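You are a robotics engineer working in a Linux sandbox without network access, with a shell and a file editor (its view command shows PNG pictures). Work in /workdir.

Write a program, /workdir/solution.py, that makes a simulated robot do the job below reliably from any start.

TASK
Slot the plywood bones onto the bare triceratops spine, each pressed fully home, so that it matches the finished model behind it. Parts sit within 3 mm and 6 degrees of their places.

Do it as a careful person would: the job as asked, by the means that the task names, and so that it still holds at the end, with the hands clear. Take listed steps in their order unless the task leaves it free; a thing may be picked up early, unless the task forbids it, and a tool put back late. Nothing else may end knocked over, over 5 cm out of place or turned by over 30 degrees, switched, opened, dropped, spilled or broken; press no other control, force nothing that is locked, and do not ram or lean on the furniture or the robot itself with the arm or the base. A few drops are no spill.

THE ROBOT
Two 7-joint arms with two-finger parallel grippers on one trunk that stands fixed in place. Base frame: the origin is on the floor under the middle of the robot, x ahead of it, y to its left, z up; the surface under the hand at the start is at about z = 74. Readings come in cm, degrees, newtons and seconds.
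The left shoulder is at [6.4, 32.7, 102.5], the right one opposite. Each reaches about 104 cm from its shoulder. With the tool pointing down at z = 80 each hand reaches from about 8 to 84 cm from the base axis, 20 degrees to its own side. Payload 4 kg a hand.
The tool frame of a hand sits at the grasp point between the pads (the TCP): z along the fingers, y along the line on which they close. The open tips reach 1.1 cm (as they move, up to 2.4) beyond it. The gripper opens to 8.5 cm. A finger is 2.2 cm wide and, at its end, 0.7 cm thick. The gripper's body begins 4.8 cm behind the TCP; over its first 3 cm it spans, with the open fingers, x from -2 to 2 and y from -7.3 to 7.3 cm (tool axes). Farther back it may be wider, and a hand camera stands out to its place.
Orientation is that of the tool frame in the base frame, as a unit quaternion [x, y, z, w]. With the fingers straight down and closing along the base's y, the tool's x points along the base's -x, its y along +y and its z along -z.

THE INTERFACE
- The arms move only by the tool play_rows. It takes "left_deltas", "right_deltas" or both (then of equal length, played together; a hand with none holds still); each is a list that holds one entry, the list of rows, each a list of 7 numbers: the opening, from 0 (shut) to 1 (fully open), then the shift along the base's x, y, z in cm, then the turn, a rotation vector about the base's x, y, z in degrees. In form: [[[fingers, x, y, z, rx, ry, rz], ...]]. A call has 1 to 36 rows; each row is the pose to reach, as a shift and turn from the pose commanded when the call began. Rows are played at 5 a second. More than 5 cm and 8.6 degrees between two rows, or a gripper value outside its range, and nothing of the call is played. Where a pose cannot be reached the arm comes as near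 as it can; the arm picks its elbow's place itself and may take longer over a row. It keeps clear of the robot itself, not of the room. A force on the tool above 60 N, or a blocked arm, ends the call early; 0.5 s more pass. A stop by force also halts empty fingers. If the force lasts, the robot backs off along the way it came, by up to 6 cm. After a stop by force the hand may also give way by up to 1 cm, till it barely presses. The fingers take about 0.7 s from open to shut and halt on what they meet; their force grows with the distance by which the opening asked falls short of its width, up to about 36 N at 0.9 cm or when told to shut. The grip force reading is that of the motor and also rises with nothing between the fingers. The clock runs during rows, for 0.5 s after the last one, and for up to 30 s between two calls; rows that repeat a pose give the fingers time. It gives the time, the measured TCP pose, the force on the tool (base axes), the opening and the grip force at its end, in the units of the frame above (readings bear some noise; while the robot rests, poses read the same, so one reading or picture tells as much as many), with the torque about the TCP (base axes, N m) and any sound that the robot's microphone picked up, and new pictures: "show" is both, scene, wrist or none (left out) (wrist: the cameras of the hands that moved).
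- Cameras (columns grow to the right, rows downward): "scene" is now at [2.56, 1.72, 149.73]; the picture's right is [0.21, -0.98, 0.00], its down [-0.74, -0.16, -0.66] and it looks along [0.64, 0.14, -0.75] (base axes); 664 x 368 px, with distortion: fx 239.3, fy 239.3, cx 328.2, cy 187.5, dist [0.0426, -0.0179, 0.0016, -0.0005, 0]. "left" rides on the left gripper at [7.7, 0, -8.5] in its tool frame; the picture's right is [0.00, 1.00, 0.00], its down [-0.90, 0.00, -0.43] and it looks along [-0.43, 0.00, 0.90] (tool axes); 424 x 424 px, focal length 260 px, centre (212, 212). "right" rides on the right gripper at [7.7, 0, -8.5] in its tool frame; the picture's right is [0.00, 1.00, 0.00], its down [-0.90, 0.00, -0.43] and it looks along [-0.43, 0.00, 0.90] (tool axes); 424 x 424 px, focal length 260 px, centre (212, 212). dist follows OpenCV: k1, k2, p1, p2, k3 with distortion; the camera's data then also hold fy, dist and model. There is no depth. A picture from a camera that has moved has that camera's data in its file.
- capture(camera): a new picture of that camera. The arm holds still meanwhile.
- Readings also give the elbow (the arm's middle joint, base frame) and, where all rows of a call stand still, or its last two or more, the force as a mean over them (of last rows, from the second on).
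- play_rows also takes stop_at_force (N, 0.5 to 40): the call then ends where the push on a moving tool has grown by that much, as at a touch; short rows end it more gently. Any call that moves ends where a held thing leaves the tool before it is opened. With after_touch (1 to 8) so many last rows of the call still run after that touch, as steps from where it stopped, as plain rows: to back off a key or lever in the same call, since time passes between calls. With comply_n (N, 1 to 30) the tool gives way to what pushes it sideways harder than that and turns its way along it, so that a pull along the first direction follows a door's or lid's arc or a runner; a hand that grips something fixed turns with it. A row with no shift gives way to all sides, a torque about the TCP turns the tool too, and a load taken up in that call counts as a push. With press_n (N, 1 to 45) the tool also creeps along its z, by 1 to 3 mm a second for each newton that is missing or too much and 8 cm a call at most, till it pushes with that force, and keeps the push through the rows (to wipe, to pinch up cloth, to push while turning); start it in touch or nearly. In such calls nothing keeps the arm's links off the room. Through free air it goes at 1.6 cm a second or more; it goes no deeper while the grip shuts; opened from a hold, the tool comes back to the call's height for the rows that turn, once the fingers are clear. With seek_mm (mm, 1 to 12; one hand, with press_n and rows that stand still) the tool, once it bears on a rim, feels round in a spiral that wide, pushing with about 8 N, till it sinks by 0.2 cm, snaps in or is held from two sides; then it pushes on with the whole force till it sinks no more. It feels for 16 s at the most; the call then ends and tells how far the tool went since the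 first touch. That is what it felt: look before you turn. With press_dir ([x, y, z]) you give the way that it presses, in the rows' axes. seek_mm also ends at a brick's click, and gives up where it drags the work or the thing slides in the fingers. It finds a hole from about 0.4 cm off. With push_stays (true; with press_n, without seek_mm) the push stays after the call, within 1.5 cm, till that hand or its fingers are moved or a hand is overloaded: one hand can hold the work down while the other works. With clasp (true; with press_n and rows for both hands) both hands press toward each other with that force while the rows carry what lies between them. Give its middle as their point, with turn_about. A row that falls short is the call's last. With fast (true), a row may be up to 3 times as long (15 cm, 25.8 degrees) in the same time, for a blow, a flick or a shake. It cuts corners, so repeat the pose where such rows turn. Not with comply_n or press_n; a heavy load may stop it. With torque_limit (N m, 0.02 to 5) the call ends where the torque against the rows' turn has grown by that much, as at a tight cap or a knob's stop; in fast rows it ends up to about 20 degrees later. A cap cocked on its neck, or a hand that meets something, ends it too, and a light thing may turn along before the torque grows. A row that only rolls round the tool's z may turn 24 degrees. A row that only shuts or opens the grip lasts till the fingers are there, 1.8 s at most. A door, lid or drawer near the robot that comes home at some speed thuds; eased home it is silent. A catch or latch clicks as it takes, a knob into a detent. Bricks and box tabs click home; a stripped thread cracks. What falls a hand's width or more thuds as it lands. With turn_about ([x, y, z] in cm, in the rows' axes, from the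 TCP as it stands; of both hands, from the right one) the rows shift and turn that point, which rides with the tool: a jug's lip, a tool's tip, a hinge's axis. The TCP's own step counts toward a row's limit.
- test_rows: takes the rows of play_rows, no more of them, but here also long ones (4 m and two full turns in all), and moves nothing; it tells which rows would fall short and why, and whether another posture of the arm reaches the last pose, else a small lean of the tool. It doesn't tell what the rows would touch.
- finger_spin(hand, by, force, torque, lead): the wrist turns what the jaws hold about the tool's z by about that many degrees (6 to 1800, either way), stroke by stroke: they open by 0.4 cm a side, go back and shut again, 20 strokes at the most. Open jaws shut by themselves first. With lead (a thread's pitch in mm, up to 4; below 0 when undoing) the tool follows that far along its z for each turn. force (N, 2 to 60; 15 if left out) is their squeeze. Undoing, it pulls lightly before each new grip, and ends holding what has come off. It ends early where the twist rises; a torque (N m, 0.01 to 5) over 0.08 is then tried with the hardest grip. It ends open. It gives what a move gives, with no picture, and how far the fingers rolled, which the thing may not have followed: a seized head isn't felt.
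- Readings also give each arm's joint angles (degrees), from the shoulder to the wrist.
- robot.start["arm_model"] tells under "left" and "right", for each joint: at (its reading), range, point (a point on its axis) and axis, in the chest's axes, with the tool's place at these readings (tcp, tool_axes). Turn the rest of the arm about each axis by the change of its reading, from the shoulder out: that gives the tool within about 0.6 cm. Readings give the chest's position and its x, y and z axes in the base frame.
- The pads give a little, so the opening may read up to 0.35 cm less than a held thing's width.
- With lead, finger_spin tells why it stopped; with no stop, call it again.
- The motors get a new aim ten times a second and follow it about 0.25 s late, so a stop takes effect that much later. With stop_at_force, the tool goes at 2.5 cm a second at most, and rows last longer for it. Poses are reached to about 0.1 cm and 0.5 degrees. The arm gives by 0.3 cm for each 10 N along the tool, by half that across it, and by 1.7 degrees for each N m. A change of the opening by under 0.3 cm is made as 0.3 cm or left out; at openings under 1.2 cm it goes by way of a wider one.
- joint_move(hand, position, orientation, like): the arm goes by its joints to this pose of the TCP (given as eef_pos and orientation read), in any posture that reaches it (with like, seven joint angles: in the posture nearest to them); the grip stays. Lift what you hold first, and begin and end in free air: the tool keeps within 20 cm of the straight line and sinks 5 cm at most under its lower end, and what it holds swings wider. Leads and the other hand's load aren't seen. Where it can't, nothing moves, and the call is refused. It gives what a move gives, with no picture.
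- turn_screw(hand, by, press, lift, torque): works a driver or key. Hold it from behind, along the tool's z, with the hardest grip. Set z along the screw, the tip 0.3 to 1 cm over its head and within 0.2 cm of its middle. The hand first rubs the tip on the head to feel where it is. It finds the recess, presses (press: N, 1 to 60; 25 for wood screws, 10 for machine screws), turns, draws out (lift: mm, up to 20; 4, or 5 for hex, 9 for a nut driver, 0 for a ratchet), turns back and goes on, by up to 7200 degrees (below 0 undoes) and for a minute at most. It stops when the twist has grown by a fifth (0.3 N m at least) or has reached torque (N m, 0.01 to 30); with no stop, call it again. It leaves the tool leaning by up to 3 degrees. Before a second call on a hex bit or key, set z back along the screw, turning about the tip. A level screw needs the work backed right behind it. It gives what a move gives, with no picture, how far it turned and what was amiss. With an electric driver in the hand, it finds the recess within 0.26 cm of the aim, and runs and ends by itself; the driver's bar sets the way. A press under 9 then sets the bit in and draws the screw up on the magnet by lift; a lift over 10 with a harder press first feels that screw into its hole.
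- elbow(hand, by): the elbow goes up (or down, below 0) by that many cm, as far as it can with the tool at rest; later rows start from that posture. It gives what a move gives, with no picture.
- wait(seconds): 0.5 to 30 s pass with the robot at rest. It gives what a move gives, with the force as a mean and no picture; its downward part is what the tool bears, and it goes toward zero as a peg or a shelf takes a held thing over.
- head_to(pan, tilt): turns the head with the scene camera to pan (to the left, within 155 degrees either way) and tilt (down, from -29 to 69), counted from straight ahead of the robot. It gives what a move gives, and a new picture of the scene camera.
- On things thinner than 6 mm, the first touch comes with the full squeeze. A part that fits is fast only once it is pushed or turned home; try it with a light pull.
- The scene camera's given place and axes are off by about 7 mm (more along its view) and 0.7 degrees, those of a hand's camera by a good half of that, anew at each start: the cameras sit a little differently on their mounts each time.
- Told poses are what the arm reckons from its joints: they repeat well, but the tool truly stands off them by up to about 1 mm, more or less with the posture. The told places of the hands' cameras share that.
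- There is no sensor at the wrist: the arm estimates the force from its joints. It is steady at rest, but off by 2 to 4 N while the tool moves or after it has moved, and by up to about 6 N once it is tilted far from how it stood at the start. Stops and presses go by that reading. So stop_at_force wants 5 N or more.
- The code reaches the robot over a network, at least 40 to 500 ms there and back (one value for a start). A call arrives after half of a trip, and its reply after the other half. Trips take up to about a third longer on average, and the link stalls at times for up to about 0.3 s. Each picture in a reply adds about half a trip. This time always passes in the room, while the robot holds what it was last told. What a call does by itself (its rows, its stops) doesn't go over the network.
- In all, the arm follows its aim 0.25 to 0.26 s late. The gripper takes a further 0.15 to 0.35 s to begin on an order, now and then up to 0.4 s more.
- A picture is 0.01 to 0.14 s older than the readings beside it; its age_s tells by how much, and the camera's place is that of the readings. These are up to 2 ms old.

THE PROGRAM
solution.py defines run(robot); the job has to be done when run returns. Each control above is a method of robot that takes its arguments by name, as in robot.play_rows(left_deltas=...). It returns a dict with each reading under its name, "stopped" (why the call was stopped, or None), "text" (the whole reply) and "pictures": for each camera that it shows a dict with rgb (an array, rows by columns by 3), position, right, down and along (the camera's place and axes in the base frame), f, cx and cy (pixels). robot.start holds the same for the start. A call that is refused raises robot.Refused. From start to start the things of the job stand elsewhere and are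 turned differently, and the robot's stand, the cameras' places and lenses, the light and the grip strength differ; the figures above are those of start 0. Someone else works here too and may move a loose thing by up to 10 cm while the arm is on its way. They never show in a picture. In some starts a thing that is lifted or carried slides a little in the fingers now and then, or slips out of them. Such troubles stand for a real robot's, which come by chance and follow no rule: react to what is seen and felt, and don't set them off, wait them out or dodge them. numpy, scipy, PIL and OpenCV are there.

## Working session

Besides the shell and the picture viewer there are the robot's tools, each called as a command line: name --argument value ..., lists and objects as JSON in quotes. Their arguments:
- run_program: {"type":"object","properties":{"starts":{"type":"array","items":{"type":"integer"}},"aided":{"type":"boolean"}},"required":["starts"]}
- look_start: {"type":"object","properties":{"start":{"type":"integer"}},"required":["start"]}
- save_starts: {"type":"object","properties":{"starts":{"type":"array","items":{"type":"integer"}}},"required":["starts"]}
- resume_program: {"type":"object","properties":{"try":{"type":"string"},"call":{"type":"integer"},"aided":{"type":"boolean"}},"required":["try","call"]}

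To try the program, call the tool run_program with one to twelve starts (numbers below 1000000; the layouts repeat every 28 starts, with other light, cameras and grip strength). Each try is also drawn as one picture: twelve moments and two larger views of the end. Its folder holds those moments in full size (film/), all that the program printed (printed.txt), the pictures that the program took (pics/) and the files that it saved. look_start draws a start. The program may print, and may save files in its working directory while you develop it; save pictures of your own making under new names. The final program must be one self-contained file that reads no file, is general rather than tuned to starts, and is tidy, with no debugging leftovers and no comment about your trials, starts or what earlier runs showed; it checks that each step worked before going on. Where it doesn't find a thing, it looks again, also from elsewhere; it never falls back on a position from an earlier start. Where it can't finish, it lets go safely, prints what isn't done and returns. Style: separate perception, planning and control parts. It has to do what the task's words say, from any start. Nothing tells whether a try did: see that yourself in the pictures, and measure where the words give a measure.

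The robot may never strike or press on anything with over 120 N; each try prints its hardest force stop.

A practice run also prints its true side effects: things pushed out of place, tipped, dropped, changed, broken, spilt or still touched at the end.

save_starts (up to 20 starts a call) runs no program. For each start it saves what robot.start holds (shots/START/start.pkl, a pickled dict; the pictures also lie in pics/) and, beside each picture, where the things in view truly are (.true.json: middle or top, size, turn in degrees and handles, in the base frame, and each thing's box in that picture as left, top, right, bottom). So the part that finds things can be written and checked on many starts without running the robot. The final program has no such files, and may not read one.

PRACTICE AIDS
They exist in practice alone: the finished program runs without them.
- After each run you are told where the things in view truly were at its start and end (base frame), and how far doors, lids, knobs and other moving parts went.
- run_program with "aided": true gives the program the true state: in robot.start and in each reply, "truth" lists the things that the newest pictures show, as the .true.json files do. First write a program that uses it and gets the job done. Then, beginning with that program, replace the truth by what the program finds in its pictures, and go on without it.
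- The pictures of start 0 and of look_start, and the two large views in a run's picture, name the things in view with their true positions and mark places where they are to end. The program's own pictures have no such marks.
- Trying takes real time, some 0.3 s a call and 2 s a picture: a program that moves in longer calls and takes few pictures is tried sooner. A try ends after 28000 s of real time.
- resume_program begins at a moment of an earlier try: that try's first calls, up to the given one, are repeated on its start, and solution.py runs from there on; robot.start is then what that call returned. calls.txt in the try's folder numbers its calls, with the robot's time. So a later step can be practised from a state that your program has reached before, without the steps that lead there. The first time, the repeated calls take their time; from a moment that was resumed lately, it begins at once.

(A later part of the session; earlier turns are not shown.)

```bash
cd /workdir && cat src/36_strays.py src/50_control.py
```

```text
# How each colour looks beside the table's, as (log red/green, log blue/green, log brightness):
# its middle, how far light and shade move it either way, and its scatter.
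LOOKS = {"rim": ((0.34, -0.42, -0.3), (0.07, -0.12, -0.3), (0.045, 0.07, 0.22)),
         "brown": ((0.41, -0.5, -0.12), (0.08, -0.09, -0.38), (0.04, 0.05, 0.2)),
         "pale": ((0.05, -0.19, 0.5), (0.08, -0.15, -0.37), (0.035, 0.05, 0.22)),
         "yellow": ((0.21, -0.95, 0.25), (0.08, -0.18, -0.35), (0.06, 0.12, 0.28)),
         "orange": ((0.53, -0.65, 0.0), (0.17, -0.15, -0.45), (0.06, 0.1, 0.24)),
         "green": ((-0.26, -0.55, 0.1), (0.04, -0.1, -0.5), (0.1, 0.11, 0.3)),
         "blue": ((-0.36, 0.33, 0.0), (0.14, -0.09, -0.3), (0.1, 0.1, 0.38))}
SCATTER = {"table": (0.03, 0.035, 0.25), "wood": (0.04, 0.05, 0.2), "grey": (0.04, 0.06, 1), "ply": (0.07, 0.1, 0.35)}
STRAY_STEPS = (7, 5, 4, 3, 2, 2)
CERTAIN = 0.62
OVEREXPOSED = 232


def nearest_shade(shade, colour):
    """The shade of that colour which comes nearest to this one."""
    middle, way, scatter = (np.array(values, np.float32) for values in LOOKS[colour])
    share = ((shade - middle) / scatter ** 2) @ way / ((way / scatter) ** 2).sum()
    return middle + np.clip(share, -1, 1)[..., None] * way


def unclipped(view, colour):
    """The view's shades, with overexposed channels set as that colour would have them."""
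    brightest = np.subtract(*LOOKS[colour][:2], dtype=np.float32)
    tint = np.insert(brightest[:2], 1, 0)
    logs = np.insert(view.shade[..., :2], 1, 0, 2) + view.shade[..., 2:]
    clipped = (view.rgb > OVEREXPOSED) & (colour not in ("rim", "brown"))
    red, green, blue = np.moveaxis(np.where(clipped, (logs - tint).max(2, keepdims=True) + tint, logs), 2, 0)
    return np.dstack([red - green, blue - green, np.where(clipped.any(2), brightest[2], green)])


def colour_cost(view, colour):
    shade, scatter = unclipped(view, colour), np.float32(LOOKS[colour][2])
    return (((shade - nearest_shade(shade, colour)) / scatter) ** 2).sum(2) + 2 * np.log(scatter.prod()) + 1.5


class Clue:
    """For each pixel of a view, how strongly it speaks for (1) or against (-1) a stray piece."""

    def __init__(self, world, view, piece):
        self.view, bodies = view, world.bodies()
        labels, nearness = (image[1::FINE, 1::FINE] for image in render(view, bodies))
        pixels = np.stack(np.meshgrid(*map(np.arange, view.mask.shape[::-1])), -1)
        rays = np.insert((pixels - view.centre) / view.focal, 2, 1, -1) @ view.pose[:3, :3].T
        to_table = (view.pose[2, 3] - TABLE_HEIGHT) / np.maximum(-rays[..., 2], 1e-3)
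        self.depth = np.minimum(to_table, 1 / np.maximum(nearness, 1e-4)).astype(np.float32)
        counts = (view.mask > 0) & ((labels > 0) | (world.inside_table(view.pose[:3, 3] + rays * to_table[..., None]) > 1.5))

        expected, scatter = np.zeros_like(view.shade), np.zeros_like(view.shade) + np.float32(SCATTER["table"])
        for label in np.unique(labels[counts]):
            here = labels == label
            shade, plate = np.median(view.shade[here & counts], 0), bodies[(int(label) - 1) // FACES].plate
            if label and plate.colour in LOOKS:
                expected[here] = nearest_shade(shade, plate.rim if label % FACES else plate.colour)
                scatter[here] = SCATTER["ply"]
            else:
                expected[here], scatter[here] = shade, SCATTER[plate.colour if label else "table"]
        near = np.ones((5, 5), np.uint8)
        scatter = cv2.dilate(scatter, near)
        off = view.shade - np.clip(view.shade, cv2.erode(expected, near), cv2.dilate(expected, near))
        surprise = np.minimum(((off / scatter) ** 2).sum(2), 16)
        face, rim = (np.clip((surprise + 2 * np.log(scatter.prod(2)) - colour_cost(view, colour)) / 6, -1, 1)
                     for colour in (piece.plate.colour, "rim"))
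        self.map = (np.maximum(face, np.minimum(np.maximum(rim, surprise / 4 - 3.8), 0.3)) * counts).astype(np.float32)

    def at(self, points, blur):
        """What the view says of these points; nothing where they are hidden."""
        rows = points.reshape(-1, points.shape[-2], 3)
        hidden = transform(inverse(self.view.pose), rows)[..., 2] > self.view.sample(self.depth, rows) + 0.6
        return (self.view.sample(cv2.GaussianBlur(self.map, (0, 0), blur), rows) * ~hidden).reshape(points.shape[:-1])


def lattice(low, high, step):
    return np.stack(np.meshgrid(*(np.arange(a, b + step / 2, step) for a, b in zip(low, high)), indexing="ij"), -1)


def likely_places(world, clues, lost_at):
    """The few places over the table to which the clues point most."""
    points = lattice((*world.table_top.min(0), TABLE_HEIGHT + 0.6), (*world.table_top.max(0), TABLE_HEIGHT + 15), 0.8)
    said = np.array([clue.at(points, 1.0) for clue in clues])
    total = said.sum(0).clip(0)
    agreed = (2 * total / np.maximum(np.abs(said).sum(0), 1) - 1).clip(0) * total * said.max(0) ** 2
    score = gaussian_filter(agreed, 2, mode="constant")
    score /= 1 + np.linalg.norm(points[..., :2] - lost_at[:2], axis=-1) / 25
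    for _ in range(3):
        best = np.unravel_index(score.argmax(), score.shape)
        if score[best] > 0.01:
            yield points[best]
        score[np.linalg.norm(points - points[best], axis=-1) < 6] = 0


@functools.cache
def attitudes(symmetric):
    """Rotations that cover all the ways in which a plate may lie, in groups with the same normal."""
    groups = []
    for slope in np.arange(0, 91 if symmetric else 181, 15):
        for side in np.linspace(0, 360, int(24 * np.sin(np.radians(slope))) + 1, endpoint=False):
            tipped = turn(UP * side) @ turn((90 + slope, 0, 0))
            groups.append([tipped @ turn((0, spin, 0)) for spin in range(0, 360, 12)])
    return np.array(groups)


def stray_guesses(world, clues, piece, place):
    """The poses near a place in which a piece best covers what the clues show, the best first."""
    step, reach, pad = 0.4, 11, 14
    points = lattice(place - step * (reach + pad), place + step * (reach + pad), step)
    buried = world.above_ground(points) < -0.2
    volumes = np.array([np.where(buried, -1, clue.at(points, 1.5)) for clue in clues], np.float32)
    sights = np.array([unit(place - clue.view.pose[:3, 3]) for clue in clues])
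    spots = np.insert(piece.plate.inner_points(0.55), 1, 0, 1) - piece.plate.middle

    def weights(axes):
        return np.abs(sights @ axes[:, 1]).astype(np.float32) + 0.15

    def score(frame):
        cells = ((transform(frame, spots) - points[0, 0, 0]) / step).T
        return weights(frame[:3, :3]) @ [map_coordinates(volume, cells, order=1).mean() for volume in volumes]

    rough = []
    for group in attitudes(piece.kind not in CARRIERS):
        windows = np.lib.stride_tricks.sliding_window_view(np.tensordot(weights(group[0]), volumes, 1), (2 * reach + 1,) * 3)
        for axes in group:
            sums = windows[tuple((np.round(spots @ axes.T / step).astype(int) + pad).T)].sum(0)
            best = np.array(np.unravel_index(sums.argmax(), sums.shape))
            rough.append((sums.max(), pose(points[tuple(best + pad)], axes)))
    guesses = []
    for frame in distinct(piece.kind, rough, 16):
        for size in (1, 1, 0.5, 0.5, 0.25):
            for move in np.vstack([np.eye(6), -np.eye(6)]) * size:
                frame = max(frame, frame @ pose(0.3 * move[:3], turn(6 * move[3:])), key=score)
        guesses.append((score(frame), frame))
    return [(score(frame), frame @ pose(-piece.plate.middle)) for frame in distinct(piece.kind, guesses, 7)]


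def outline_guesses(board, views, piece):
    """The poses, flat on a board, in which a piece's outline best follows edges in the views, whatever its colour."""
    step, top, plate = 0.15, board.fixed[0], piece.plate
    points = transform(top.pose, lattice(top.plate.high * (-1, -1, 1) - (4, 4, -PLY), top.plate.high + (4, 4, PLY), step)[:, :, 0])
    tensor = 0
    for view in views:
        image = view.sample(np.log(cv2.GaussianBlur(view.rgb, (0, 0), 0.7) + 3), points)
        gx, gy = (cv2.Sobel(image, cv2.CV_32F, *order) for order in ((0, 1), (1, 0)))
        xx, xy, yy = (gx * gx).sum(2), (gx * gy).sum(2), (gy * gy).sum(2)
        tensor += np.array([xx - yy, 2 * xy]) * view.sample(view.mask, points) / (xx + yy + 0.1)
    sides = np.roll(plate.border, -1, 0) - plate.border
    rated = []
    for flip, yaw in itertools.product((90, -90)[:1 + (piece.kind in CARRIERS)], range(0, 360, 4)):
        axes = turn(UP * yaw) @ turn((flip, 0, 0))
        flat, reach = axes[:2, ::2], int(np.linalg.norm(plate.high - plate.middle) / step) + 2
        cells = np.round((plate.border + sides / 2 - plate.middle[::2]) @ flat.T / step).astype(int) + reach
        doubled = -((sides @ flat.T) @ (1, 1j)) ** 2 / np.linalg.norm(sides, axis=1)
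        kernels = np.zeros((2, 2 * reach + 1, 2 * reach + 1), np.float32)
        kernels[:, cells[:, 0], cells[:, 1]] = doubled.real, doubled.imag
        score = sum(cv2.filter2D(layer, -1, kernel, borderType=cv2.BORDER_CONSTANT) for layer, kernel in zip(tensor, kernels))
        best = np.unravel_index(score.argmax(), score.shape)
        rated.append((score[best], pose(points[best] - UP * PLY / 2, top.pose[:3, :3] @ axes) @ pose(-plate.middle)))
    return distinct(piece.kind, rated, 3)


def distinct(kind, rated, count):
    """The best of the rated poses that are not alike."""
    kept = []
    for _, frame in sorted(rated, key=lambda entry: -entry[0]):
        if len(kept) == count:
            break
        if not any(np.all(np.array(separation(same, old)) < (1, 22)) for old in kept for same in equivalents(kind, frame)):
            kept.append(frame)
    return kept


def locate_stray(world, piece, clues, lost_at, usual):
    """Puts a lost piece where the clues most suggest that it lies. Returns how well its edges bear that out.

    usual are poses into which it may have dropped straight down.
    """
    def showing(point):
        return [clue for clue in clues if clue.view.shows(point)][-6:]

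    def scenes(guess):
        piece.link.pose, views = guess, [clue.view for clue in showing(transform(guess, piece.plate.middle))]
        return [(view.around(piece.middle, 8), world.bodies() + [piece]) for view in views if len(views) > 1]

    def fitted(guess):
        seen = scenes(guess)
        found = fit(seen, {piece.link: LOOSE_PLAY, **{view.slack: PAIR_PLAY for view, _ in seen}}, STRAY_STEPS)
        rating, face = support(found, [piece]), transform(piece.pose, piece.plate.dots[::7])
        if seen and rating < SURE:
            rating *= min(1 + 0.6 * np.mean([clue.at(face, 1.0) for clue in showing(transform(guess, piece.plate.middle))]), 1)
        amount = sum(edges.agreement().sum() for edges in found if edges.body is piece)
        for view, _ in seen:
            view.slack.pose = np.eye(4)
        return rating * amount, rating, piece.link.pose

    def glance(guess):
        return support([edges for scene in scenes(guess) for edges in match(*scene, 3)], [piece])

    rough = [(score / (2 + rank), guess) for rank, place in enumerate(likely_places(world, clues, lost_at))
             if len(showing(place)) > 1 for score, guess in stray_guesses(world, showing(place), piece, place)]
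    best = 0, 0, piece.link.pose
    for guess in distinct(piece.kind, rough, 10) + usual:
        if best[1] < CERTAIN:
            best = max(best, fitted(guess), key=by_first)
    if piece.kind == "frill" and 0.2 < best[1] < CERTAIN:
        middle = transform(best[2], piece.plate.middle)
        spun = [turned_about(best[2], best[2][:3, 1] * angle, middle) for angle in range(15, 360, 15)]
        best = max(best, *map(fitted, sorted(spun, key=glance)[-3:]), key=by_first)
    _, rating, piece.link.pose = best
    return rating
# ======================================================================================
# Control: moving an arm, gripping and pressing
# ======================================================================================

MOST_ROWS = 36
TOUCH = 8
MOST_PUSH = 50


class Rig:
    """The robot, its latest readings, and whether a snap has been heard since that was last cleared."""

    def __init__(self, robot):
        self.robot, self.reading, self.snapped = robot, dict(robot.start), False

    def call(self, name, **arguments):
        try:
            reply = getattr(self.robot, name)(**arguments)
        except self.robot.Refused as refusal:
            raise Trouble(f"{name} was refused: {refusal}") from refusal
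        self.reading.update(reply)
        self.snapped = self.snapped or "snap" in reply["text"]
        return reply


class Arm:
    """One arm. aim is the pose that it was last told, link is where its tool is, and width is that of what it holds."""

    def __init__(self, rig, hand):
        self.rig, self.hand, self.found = rig, hand, True
        self.model = ArmModel(rig.robot.start, hand)
        self.bias, self.gap, self.width = np.zeros(3), FULL_GAP, 0.0
        self.aim = self.tool
        self.link, self.mount = Link(self.aim), Link()
        self.calibrated = False

    def read(self, name):
        return np.array(self.rig.reading[f"{self.hand}_{name}"], float)

    @property
    def tool(self):
        return pose(self.read("eef_pos") + self.bias, Rotation.from_quat(self.read("orientation")).as_matrix())

    @property
    def shape(self):
        return hand_shape(self.width or self.gap)

    @property
    def holding(self):
        return self.gap == 0 and self.read("finger_gap") > PLY / 2 and self.read("grasp_force") > 10

    def check_hold(self):
        if self.width and not self.holding:
            self.aim = self.tool
            raise Trouble(f"the piece slipped out of the {self.hand} hand")
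        if self.width:
            self.width = float(self.read("finger_gap"))

    def picture(self):
        """A picture from the hand's camera, whose told place also gives the tool's pose more finely."""
        picture = self.rig.call("capture", camera=self.hand)["pictures"][self.hand]
        self.check_hold()
        self.link.pose = camera_pose(picture) @ inverse(CAMERA)
        self.bias += 0.4 * (self.link.pose[:3, 3] - self.tool[:3, 3])
        step = 0.35 * deviation(self.aim, self.link.pose)
        self.aim = self.aim @ pose(step[:3], turn(step[3:]))
        return picture

    def play(self, poses, **options):
        """Plays the poses as rows. Tells whether all of them ran."""
        while poses:
            turns = [turn_vector(tool[:3, :3] @ self.aim[:3, :3].T) for tool in poses[:MOST_ROWS]]
            turns = list(itertools.takewhile(lambda vector: np.linalg.norm(vector) < 150, turns))
            rows = [np.r_[self.gap / FULL_GAP, tool[:3, 3] - self.aim[:3, 3], vector].tolist()
                    for tool, vector in zip(poses, turns)]
            reply = self.rig.call("play_rows", **{f"{self.hand}_deltas": [rows]}, **options)
            self.link.pose = self.tool
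            self.aim, poses = self.tool if reply["stopped"] else poses[len(rows) - 1], poses[len(rows):]
            self.check_hold()
            if reply["stopped"]:
                return False
        return True

    def follow(self, legs, stride=4.0, **options):
        """Follows paths one after another, pausing at the corners. Tells whether it arrived."""
        poses = []
        for leg in legs:
            poses += thinned(poses[-1] if poses else self.aim, leg, stride) + leg[-1:]
        self.play(poses + poses[-1:], **options)
        if poses and np.any(np.array(separation(self.tool, poses[-1])) > (0.4, 2.0)):
            self.aim = self.tool
            return False
        return True

    def line(self, *goals):
        """Straight paths through these poses."""
        return [line_path(self.model, start, goal, np.zeros(3)) for start, goal in zip((self.aim, *goals), goals)]

    def feel(self, legs, force=TOUCH):
        """Follows paths slowly, stopping at a touch. Tells whether it arrived."""
        return self.follow(legs, 0.8, stop_at_force=force)

    def open(self, gap):
        self.gap, self.width = gap, 0.0
        self.play([self.aim] * 2)

    def grasp(self, width=PLY):
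        """Shuts the fingers. Tells whether they hold something of about that width."""
        self.open(0)
        if self.holding and -0.25 * width - 0.1 < self.read("finger_gap") - width < 0.1 * width + 0.2:
            self.width = float(self.read("finger_gap"))
        return self.width > 0

    def unwind(self, goal, posture):
        """Goes by the joints to a pose, in that posture. Tells whether it could."""
        try:
            self.rig.call("joint_move", hand=self.hand, position=goal[:3, 3].tolist(), like=list(posture),
                          orientation=Rotation.from_matrix(goal[:3, :3]).as_quat().tolist())
        except Trouble:
            return False
        self.aim = self.link.pose = self.tool
        return True

    def raise_elbow(self):
        """Brings the elbow back up if it has swung aside."""
        sunk = self.model.elbow(self.aim)[2] - self.read("elbow")[2]
        if sunk > 6:
            self.rig.call("elbow", hand=self.hand, by=float(sunk - 1))
            self.link.pose = self.tool
            self.check_hold()

    def press(self, home):
        """Goes down to a pose and pushes harder and harder there, giving way sideways, until something snaps.

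        Tells whether it got near that pose.
        """
        idle = self.read("contact_force")
        self.follow(self.line(shifted(home, UP * (self.aim[2, 3] - home[2, 3])), home), 0.3, stop_at_force=TOUCH)
        if self.tool[2, 3] > home[2, 3] + 0.5:
            return False
        for _ in range(10):
            force = self.read("contact_force") - idle
            step = np.r_[np.clip(0.012 * force[:2], -0.1, 0.1), -0.5]
            if (self.rig.snapped or force[2] > MOST_PUSH - 3 or self.tool[2, 3] < home[2, 3] - 0.5
                    or not self.play([shifted(self.aim, step * share) for share in (0.5, 1)])):
                break
        self.relax()
        return True

    def relax(self):
        """Takes the push off without moving what is held."""
        self.play(self.line(self.tool)[0])
```

```bash
cd /workdir && cat src/60_job.py
```

```text
# ======================================================================================
# The job
# ======================================================================================

CUBE = np.array(list(itertools.product((-1, 1), repeat=3)))
ATTEMPTS = 9
LIKELY, PLAUSIBLE = 0.45, 0.25


class Step:
    """A seat, the piece that is to fill it, and the tool poses that have been tried on that while it lay loose."""

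    def __init__(self, kind, seat):
        self.kind, self.seat = kind, seat
        self.piece, self.failed = None, []
        self.snapped = self.done = False


class Job:
    def __init__(self, robot):
        self.rig, self.world = Rig(robot), World()
        self.arms = [Arm(self.rig, hand) for hand in HANDS]
        self.steps = []

    def partner(self, arm):
        return self.arms[1 - self.arms.index(arm)]

    # ---- getting about

    def travel(self, arm, goal):
        """Takes a hand over everything to a pose, or to the ceiling over it."""
        other = self.partner(arm)
        legs = route(self.world, arm, arm.aim, goal)
        if arm_gap(arm.model, legs, other.model.spheres(other.aim)) < ARM_CLEARANCE and not other.width:
            other.follow(route(self.world, other, other.aim, other.model.park))
        if not arm.follow(legs, 3.0 if arm.width else 4.5):
            raise Trouble(f"the {arm.hand} arm did not get to its goal")
        arm.raise_elbow()

    def park(self, arm):
        self.travel(arm, arm.model.park)

    def straighten(self, arm):
        """Parks an arm in the posture that the plans count on."""
        if not arm.unwind(arm.model.park, PARK_POSTURE):
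            self.park(arm)
            arm.unwind(arm.model.park, PARK_POSTURE)

    def withdraw(self, arm):
        """Rises straight, and then on to the ceiling."""
        clear = shifted(arm.aim, UP * LOW_HOVER)
        arm.follow(arm.line(clear) + route(self.world, arm, clear, clear), 2.0)

    def get_clear(self, arm):
        """Feels a hand's way up to the ceiling, backing off from what it meets."""
        for attempt in range(4):
            if arm.feel(route(self.world, arm, arm.aim, arm.aim)):
                return
            arm.feel(arm.line(arm.aim @ pose((0, 0, -3))), 2 * TOUCH)

    # ---- looking

    def look(self, arm):
        view, other = View(arm.picture(), arm.mount), self.partner(arm)
        own = arm.shape
        view.hide(transform(arm.link.pose, own.corners[:own.seen_by_own_camera]), 4 if arm.calibrated else 14)
        view.hide(transform(other.link.pose, other.shape.corners), 3)
        centres, radii = other.model.spheres(other.link.pose)
        view.hide(centres[:13, None] + 0.8 * radii[:13, None, None] * CUBE, 0)
        return view

    def look_at(self, arm, target, preference, distances):
        """A view of a point from a viewpoint of that kind, or None."""
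        arm.gap = FULL_GAP
        tool = vantage(self.world, arm, target, distances, preference)
        if tool is None:
            return None
        self.travel(arm, tool)
        return self.look(arm)

    def overview(self):
        """Finds the boards that are not known, with the head camera."""
        for pan, tilt, least in ((0, 50, 0.1), (15, 42, 0.1), (-15, 42, 0.1), (0, 46, -0.2)):
            picture = self.rig.call("head_to", pan=pan, tilt=tilt)["pictures"]["scene"]
            survey(self.world, View(picture, Link()), least)
            if all(board.found for board in self.world.boards):
                return
        raise Trouble("not found: " + ", ".join(board.name for board in self.world.boards if not board.found))

    def visit(self, arm, board, preference, distances=(30, 35, 40)):
        """Looks at a board and measures it. Returns the view, or None."""
        view = self.look_at(arm, board.link.pose[:3, 3] + UP * (3 if board in self.world.holders else 7), preference, distances)
        return view if view and locate(self.world, board, view, ARM_PLAY if arm.calibrated else MOUNT_PLAY) else None

    def find(self, arm, board):
        """Looks for a board from several sides, and then over the whole table."""
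        board.not_at = []
        for attempt in range(5):
            if attempt:
                for each in self.arms:
                    self.park(each)
                board.found = False
                board.not_at.append(board.link.pose)
                self.overview()
            if any(self.visit(arm, board, from_above(arm.model, roll), (34, 40)) for roll in (-60, 60)):
                return
        raise Trouble(f"the {board.name} is not to be seen")

    def prepare(self, arm):
        """Measures how a hand's camera sits on its mount."""
        spine = self.world.spine
        for attempt in range(3):
            holder = min(self.world.holders, key=lambda board: np.linalg.norm(board.link.pose[:3, 3] - arm.model.shoulder))
            sightings = []
            for board, roll in ((holder, -70), (holder, 70), (spine, 20), (spine, None)):
                preference = facing(spine.link.pose[:3, 1], 40) if roll is None else from_above(arm.model, roll)
                view = self.visit(arm, board, preference)
                if view:
                    sightings.append((view, board))
                elif roll is not None:
                    self.find(arm, board)
            if len(sightings) >= 3 and calibrate(self.world, arm.mount, sightings):
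                arm.calibrated = True
                return
        raise Trouble(f"the {arm.hand} camera's pictures do not agree")

    def read_model(self):
        """The order of the ribs on the finished model, from tail to head."""
        model, totals = self.world.model, {}
        for arm, elevation in itertools.product(self.arms[::-1], (24, 36)):
            view = self.visit(arm, model, facing(model.link.pose[:3, 1], elevation), (30, 36, 42, 50))
            if view:
                for ribs, evidence in rib_evidence(self.world, view).items():
                    totals[ribs] = totals.get(ribs, 0) + evidence
                best, second = sorted(totals, key=totals.get)[:-3:-1]
                self.world.dress_model(best)
                if totals[best] - totals[second] > 12:
                    return best
        if not totals:
            model.found = False
            model.not_at.append(model.link.pose)
            raise Trouble("the finished model is not to be seen")
        return best

    # ---- taking a piece from its holder

    def sight(self, arm, board, tool):
        """Looks at a board from over a pose of the tool. Tells whether it still stands where it was."""
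        was, arm.gap = board.link.pose, FULL_GAP
        self.travel(arm, shifted(tool, UP * 12))
        if not locate(self.world, board, self.look(arm), ARM_PLAY):
            self.find(arm, board)
        distance, angle = separation(was, board.link.pose)
        return distance < 1 and angle < 4

    def pinch(self, arm, tool):
        """Comes down from above and shuts the fingers there. Tells whether they hold plywood."""
        arm.open(PICK_GAP)
        if arm.feel(descent(self.world, arm, tool)) and arm.grasp():
            return True
        arm.open(PICK_GAP)
        self.withdraw(arm)
        return False

    def slide(self, board, goal, arm, handle):
        """Slides a board along the table, by something that stands on it."""
        if self.sight(arm, board, board.link.pose @ handle) and self.pinch(arm, board.link.pose @ handle):
            arm.feel(arm.line(shifted(goal @ handle, UP * 0.1)), 25)
            arm.relax()
            arm.open(PICK_GAP)
            board.link.pose, origin = arm.tool @ inverse(handle), board.origin
            self.withdraw(arm)
            self.sight(arm, board, arm.aim @ pose((0, 0, 9)))
            board.origin = origin

    def make_room(self):
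        """Slides boards a little nearer where the steps ahead are out of easy reach."""
        for attempt in range(3):
            slide = plan_slide(self.world, self.arms, [(step.kind, step.seat) for step in self.steps if not step.piece])
            if slide is None:
                return
            self.slide(*slide)

    def take(self, step):
        for attempt in range(4):
            plan = plan_step(self.world, self.arms, step.kind, step.seat)
            if plan is None or plan.cost > 2 * AWKWARD:
                self.make_room()
                plan = plan_step(self.world, self.arms, step.kind, step.seat)
            if plan is None:
                step.piece = stock(self.world, step.kind)[0]
                return step.piece.pass_to(self.world.table)
            arm, piece = plan.arm, plan.piece
            if self.sight(arm, piece.carrier, piece.pose @ plan.grasp):
                break
        else:
            raise Trouble("its holder does not stay in one place")
        step.piece = piece
        if not self.pinch(arm, piece.pose @ plan.grasp):
            piece.pass_to(self.world.nowhere)
            raise Trouble("the fingers did not find it in its holder")
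        piece.put(arm, inverse(plan.grasp))
        piece.seat = plan.seat
        arm.follow(arm.line(shifted(arm.aim, UP * (HOLDER_DEPTH + 0.4))), 0.8)

    # ---- getting back a piece that is loose

    def observe(self, piece, target, preference, distances):
        """A list with a clue to a lost piece, if either hand can get such a view of the target."""
        for arm in sorted(self.arms, key=lambda arm: np.linalg.norm(target - arm.model.shoulder)):
            self.park(self.partner(arm))
            view = self.look_at(arm, target, preference, distances)
            if view:
                for board in [*self.world.holders, self.world.spine]:
                    if np.linalg.norm((board.link.pose[:3, 3] - target)[:2]) < 22 and view.shows(board.link.pose[:3, 3]):
                        locate(self.world, board, view, ARM_PLAY)
                view.slack.pose = np.eye(4)
                return [Clue(self.world, view, piece)]
        return []

    def examine(self, step, clues, place, lost_at):
        """Adds views of a place from more and more sides. Tells whether they show the lost piece."""
        piece, heading = step.piece, bearing(place)
        usual = [self.world.spine.link.pose @ step.seat, piece.first_place.pose]
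        for sides in ((-55, 55), (0, 140), (-140, None)):
            for side in sides:
                preference = (facing(unit(piece.pose[:3, 1] * (1, 1, 0)), 40) if side is None
                              else along(turn(UP * (heading + side)) @ turn((0, 55, 0))[:, 0]))
                clues += self.observe(piece, place, preference, (27, 31, 36))
            rating = locate_stray(self.world, piece, clues, lost_at, usual)
            if rating > LIKELY and sum(clue.view.shows(piece.middle) for clue in clues) > 2:
                return True
            if rating > PLAUSIBLE:
                place = piece.middle
            elif sides[0] == 0:
                break
        return rating > FAIR

    def search(self, step):
        """Looks for a lost piece under where it was last, and then all over the table."""
        piece, was = step.piece, step.piece.pose
        lost_at, clues, examined = np.r_[piece.middle[:2], TABLE_HEIGHT + 3], [], []
        spots = lattice((38, -45, TABLE_HEIGHT), (90, 45, TABLE_HEIGHT), 30).reshape(-1, 3)
        for spot in [lost_at] + sorted(spots, key=lambda spot: np.linalg.norm(spot - lost_at)):
            clues += self.observe(piece, spot, along(-UP), (42, 36))
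            places = itertools.chain(likely_places(self.world, clues, lost_at) if clues else [], [lost_at])
            place = next((place for place in places if all(np.linalg.norm((place - old)[:2]) > 7 for old in examined)), None)
            if place is not None:
                examined.append(place)
                if self.examine(step, clues, place, lost_at):
                    return piece.pass_to(self.world.table)
        piece.link.pose = was
        raise Stuck("it is lost")

    def poise(self, plan):
        """Brings the shut fingers to just over a piece. Tells whether they got there."""
        arm, over = plan.arm, shifted(plan.tool, UP)
        self.travel(arm, shifted(over, plan.entry))
        arm.open(0)
        return arm.feel(descent(self.world, arm, shifted(over, plan.entry))) and arm.feel(arm.line(over))

    def draw_out(self, step):
        """Slides a loose piece into the open under a fingertip."""
        piece = step.piece
        plan = plan_drag(self.world, self.arms, piece, step.failed)
        if plan is None:
            raise Stuck("it lies where the fingers cannot get at it")
        arm = plan.arm
        step.failed.append(plan.tool)
        self.park(self.partner(arm))
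        piece.pass_to(self.world.nowhere)
        if self.poise(plan):
            arm.feel(arm.line(shifted(plan.tool, -0.4 * UP)), 0.75 * TOUCH)
            pressed = shifted(arm.tool, -0.45 * UP)
            arm.feel(arm.line(pressed, shifted(pressed, plan.leave)), 2.5 * TOUCH)
            piece.link.pose = shifted(piece.link.pose, (arm.tool - pressed)[:3, 3] * (1, 1, 0))
            arm.feel(arm.line(shifted(arm.tool, UP), shifted(arm.tool, UP + plan.entry)), 2 * TOUCH)

    def pick_up(self, step):
        """Takes hold of a loose piece, and lifts it clear unless it stands in its slot."""
        piece, step.snapped = step.piece, False
        plan = plan_pickup(self.world, self.arms, piece, step.seat, step.failed)
        if plan is None:
            self.draw_out(step)
            raise Trouble("it lay where it could not be gripped")
        arm, outside, slot = plan.arm, shifted(plan.tool, plan.entry), in_slot(self.world, piece, step.seat)
        step.failed.append(plan.tool)
        self.park(self.partner(arm))
        self.travel(arm, outside)
        arm.open(plan.grasp.gap)
        if arm.feel(descent(self.world, arm, outside)) and arm.feel(arm.line(plan.tool)) and arm.grasp(plan.grasp.width):
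            piece.put(arm, inverse(plan.grasp.tool))
            piece.seat, freed = slot, shifted(plan.tool, plan.leave)
            if self.can_seat(piece) or arm.feel(arm.line(freed) + route(self.world, arm, freed, freed), 1.5 * TOUCH):
                step.failed.pop()
                return
            arm.feel(arm.line(*[freed] * bool(arm.aim[2, 3] > freed[2, 3]), plan.tool), 2 * TOUCH)
        piece.pass_to(self.world.nowhere)
        arm.open(plan.grasp.gap)
        if arm.aim[2, 3] < outside[2, 3]:
            arm.feel(arm.line(outside), 2 * TOUCH)
        raise Trouble("it could not be picked up")

    def set_down(self, piece):
        """Lays a held piece on the table."""
        arm = piece.carrier
        tool = free_place(self.world, arm, piece)
        self.travel(arm, tool)
        arm.feel(descent(self.world, arm, tool))
        arm.open(min(arm.width + 4, FULL_GAP))
        piece.pass_to(self.world.nowhere)
        self.get_clear(arm)

    # ---- changing the grasp

    def can_seat(self, piece):
        return piece.seat is not None and seat_cost(self.world, piece.carrier, piece, held_grasp(piece), piece.seat) < np.inf

    def hand_over(self, piece, grasp, frame):
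        """Brings a held piece to a pose, where the other hand takes it with that grasp."""
        giver, taker = piece.carrier, self.partner(piece.carrier)
        self.park(taker)
        self.travel(giver, frame @ inverse(piece.link.pose))
        taker.open(grasp.gap)
        views = [self.look(giver)]
        for tool in stand_offs(taker, piece, grasp):
            self.travel(taker, tool)
            views.append(self.look(taker))
        if not gauge_held(self.world, piece, views, held_grasp(piece).width == PLY):
            self.park(taker)
            self.set_down(piece)
            raise Trouble("it is not to be seen how it lies in the hand")
        held, tool = held_grasp(piece), piece.pose @ grasp.tool
        if not hands_fit(held, grasp, 0.25) or taker.model.strain(tool) == np.inf:
            return
        leaver = taker
        if taker.follow(taker.line(tool @ pose((0, 0, -5.5))), 2.0) and taker.feel(taker.line(tool)) and taker.grasp(grasp.width):
            leaver, piece.seat = giver, None
            piece.put(taker, inverse(grasp.tool))
        leaver.open((held if leaver is giver else grasp).gap)
        leaver.follow(leaver.line(leaver.aim @ pose((0, 0, -6)), leaver.aim @ pose((0, 0, -STAND_OFF))), 1.5)
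        self.park(leaver)
        if leaver is taker:
            raise Trouble("the other hand could not take it over")

    def regrasp(self, step):
        """Passes a piece from hand to hand until it is held in a way that suits its seat."""
        piece = step.piece
        relay = Relay(self.world, self.arms, piece, step.seat)
        for attempt in range(5):
            cost, grasp, frame = relay.plan(piece.carrier, held_grasp(piece))
            if grasp is None:
                break
            self.hand_over(piece, grasp, frame)
        cost, piece.seat = best_seat(self.world, piece.carrier, piece, held_grasp(piece), step.seat)
        if cost == np.inf:
            self.set_down(piece)
            raise Trouble("it cannot be seated the way it is held")

    # ---- putting it on the spine

    def carrier_of(self, kind):
        """The mounted bone that a leg of that kind hangs on, or None."""
        return next((step.piece for step in self.steps if step.done and step.kind == CARRIERS[kind][0]), None)

    def home(self, piece):
        """The tool's pose when the piece that it holds is home."""
        seat = piece.seat
        if piece.kind in CARRIERS:
            bone = self.carrier_of(piece.kind)
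            seat = bone.link.pose @ inverse(bone.seat) @ seat
        return self.world.spine.link.pose @ seat @ inverse(piece.link.pose)

    def watch(self, arm, piece):
        """Brings the other hand to where it sees the held piece over its place."""
        other, home = self.partner(arm), self.home(piece)
        seated = home @ piece.link.pose
        target = transform(seated, slot_end(piece.kind)) + UP * 2.5
        obstacles = [arm.model.spheres(tool) for tool in (arm.aim, home)]
        other.gap = FULL_GAP
        for preference, distances in ((facing(seated[:3, 1], 28), (26, 31, 36)), (anywhere, (30, 38, 46))):
            tool = vantage(self.world, other, target, distances, preference, obstacles)
            if tool is not None:
                return self.travel(other, tool)
        raise Trouble("there is no view of its place")

    def measure(self, arm, piece):
        """Measures the held piece and the spine."""
        other = self.partner(arm)
        views = self.look(arm), self.look(other)
        if gauge(self.world, piece, *views):
            return
        if not any(locate(self.world, self.world.spine, view, ARM_PLAY) for view in views[::-1]):
            self.park(arm)
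            self.find(other, self.world.spine)
        elif gauge(self.world, piece, *views):
            return
        raise Trouble("it and its place are not both to be seen")

    def hover(self, arm, piece):
        """Lowers a held piece to just over its slot."""
        aside = np.zeros(3)
        if piece.kind in CARRIERS:
            aside = -0.6 * np.sign(SLOT_ENDS[piece.kind][0]) * self.world.spine.link.pose[:3, 0]
        for attempt in range(4):
            was = self.home(piece)
            self.travel(arm, shifted(was, aside))
            self.watch(arm, piece)
            self.measure(arm, piece)
            if not self.can_seat(piece):
                raise Trouble("the grasp does not suit its seat")
            if separation(was, self.home(piece))[0] < 2:
                break
        if not arm.feel(descent(self.world, arm, shifted(self.home(piece), aside + UP * LOW_HOVER))):
            raise Trouble("it met something on its way down")

    def press(self, step, arm, home):
        """Presses a piece down and notes whether it snaps. Tells whether it went into its slot."""
        self.rig.snapped = False
        try:
            return arm.press(home)
        finally:
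            step.snapped = step.snapped or self.rig.snapped

    def insert(self, step):
        """Feeds a piece from over its slot into it and presses it home."""
        piece, arm = step.piece, step.piece.carrier
        for attempt in range(4):
            for look in range(3):
                was = self.home(piece)
                self.measure(arm, piece)
                if separation(was, self.home(piece))[0] < 0.35:
                    break
                arm.feel(arm.line(shifted(self.home(piece), UP * LOW_HOVER)))
            home = self.home(piece)
            if self.press(step, arm, home) or step.snapped:
                return
            arm.follow(arm.line(shifted(arm.tool, UP * (home[2, 3] + LOW_HOVER - arm.tool[2, 3]))), 0.8)
        raise Trouble("it does not go into its slot")

    def sits_home(self, arm, piece, tolerance):
        """Takes a hand away from a piece. Tells whether the other hand's camera shows that in its seat."""
        self.withdraw(arm)
        seen = gauge_seated(self.world, piece, self.look(self.partner(arm)))
        return seen and np.all(np.array(separation(piece.link.pose, piece.seat)) < tolerance)

    def release(self, step):
        """Lets go of a piece in its slot, presses on its top unless it has snapped, and checks that it is home."""
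        piece, arm = step.piece, step.piece.carrier
        arm.open(RELEASE_GAP)
        piece.put(self.world.spine, piece.seat)
        if not step.snapped and self.sits_home(arm, piece, (0.6, 7)):
            plan = plan_push(self.world, arm, piece)
            if plan and self.poise(plan):
                self.press(step, arm, plan.tool)
        if not step.snapped:
            raise Trouble("it has not snapped home")
        if not self.sits_home(arm, piece, (0.2, 4)):
            raise Trouble("it is not seen to be home")

    # ---- the whole

    def advance(self, step):
        """Carries a step on from wherever its piece is."""
        if step.piece is None:
            self.take(step)
        piece = step.piece
        if piece.carrier in (self.world.nowhere, self.world.spine):
            piece.pass_to(self.world.nowhere)
            self.search(step)
        if piece.carrier is self.world.table:
            piece.seat = in_slot(self.world, piece, step.seat)
            if step.snapped and piece.seat is not None:
                step.done = True
                return piece.put(self.world.spine, piece.seat)
            self.pick_up(step)
        if not self.can_seat(piece):
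            self.regrasp(step)
        if in_slot(self.world, piece, step.seat) is None:
            self.hover(piece.carrier, piece)
        else:
            self.watch(piece.carrier, piece)
        self.insert(step)
        self.release(step)
        step.done = True

    def recover(self):
        """After trouble: notes what the hands no longer hold, and gets them clear of things."""
        for arm in self.arms:
            arm.aim = arm.link.pose = arm.tool
            if not (arm.holding and self.world.on(arm)):
                for piece in self.world.on(arm):
                    piece.pass_to(self.world.nowhere)
                if arm.gap == 0:
                    arm.open(max(arm.width, PLY) + PICK_GAP - PLY)
        for arm in self.arms:
            self.get_clear(arm)

    def persist(self, name, action, attempts):
        """Tries an action again and again. Tells whether it worked."""
        for attempt in range(attempts):
            try:
                if attempt:
                    self.recover()
                action()
                return True
            except Exception as trouble:
                print(f"{name}: {trouble}")
                if isinstance(trouble, Stuck):
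                    break
        return False

    def get_ready(self):
        for arm in self.arms:
            self.straighten(arm)
        self.overview()
        for arm in self.arms:
            if not arm.calibrated:
                self.prepare(arm)
        self.steps = [Step(kind, seat) for kind, seat in seats(self.read_model())]
        self.make_room()

    def empty_hands(self):
        self.recover()
        for arm in self.arms:
            for piece in self.world.on(arm):
                self.set_down(piece)
        for arm in self.arms:
            self.straighten(arm)

    def run(self):
        if not self.persist("getting ready", self.get_ready, 4):
            print("Not done: no piece has been put on the spine.")
        for step in self.steps * 3:
            if not step.done and (step.kind not in CARRIERS or self.carrier_of(step.kind)):
                if not self.persist(step.kind, functools.partial(self.advance, step), ATTEMPTS):
                    self.persist("letting go", self.empty_hands, 3)
        self.persist("parking", lambda: [self.park(arm) for arm in self.arms], 3)
        for step in self.steps:
            if not step.done:
                print(f"Not done: a {step.kind} is not on the spine.")


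def run(robot):
    Job(robot).run()
```

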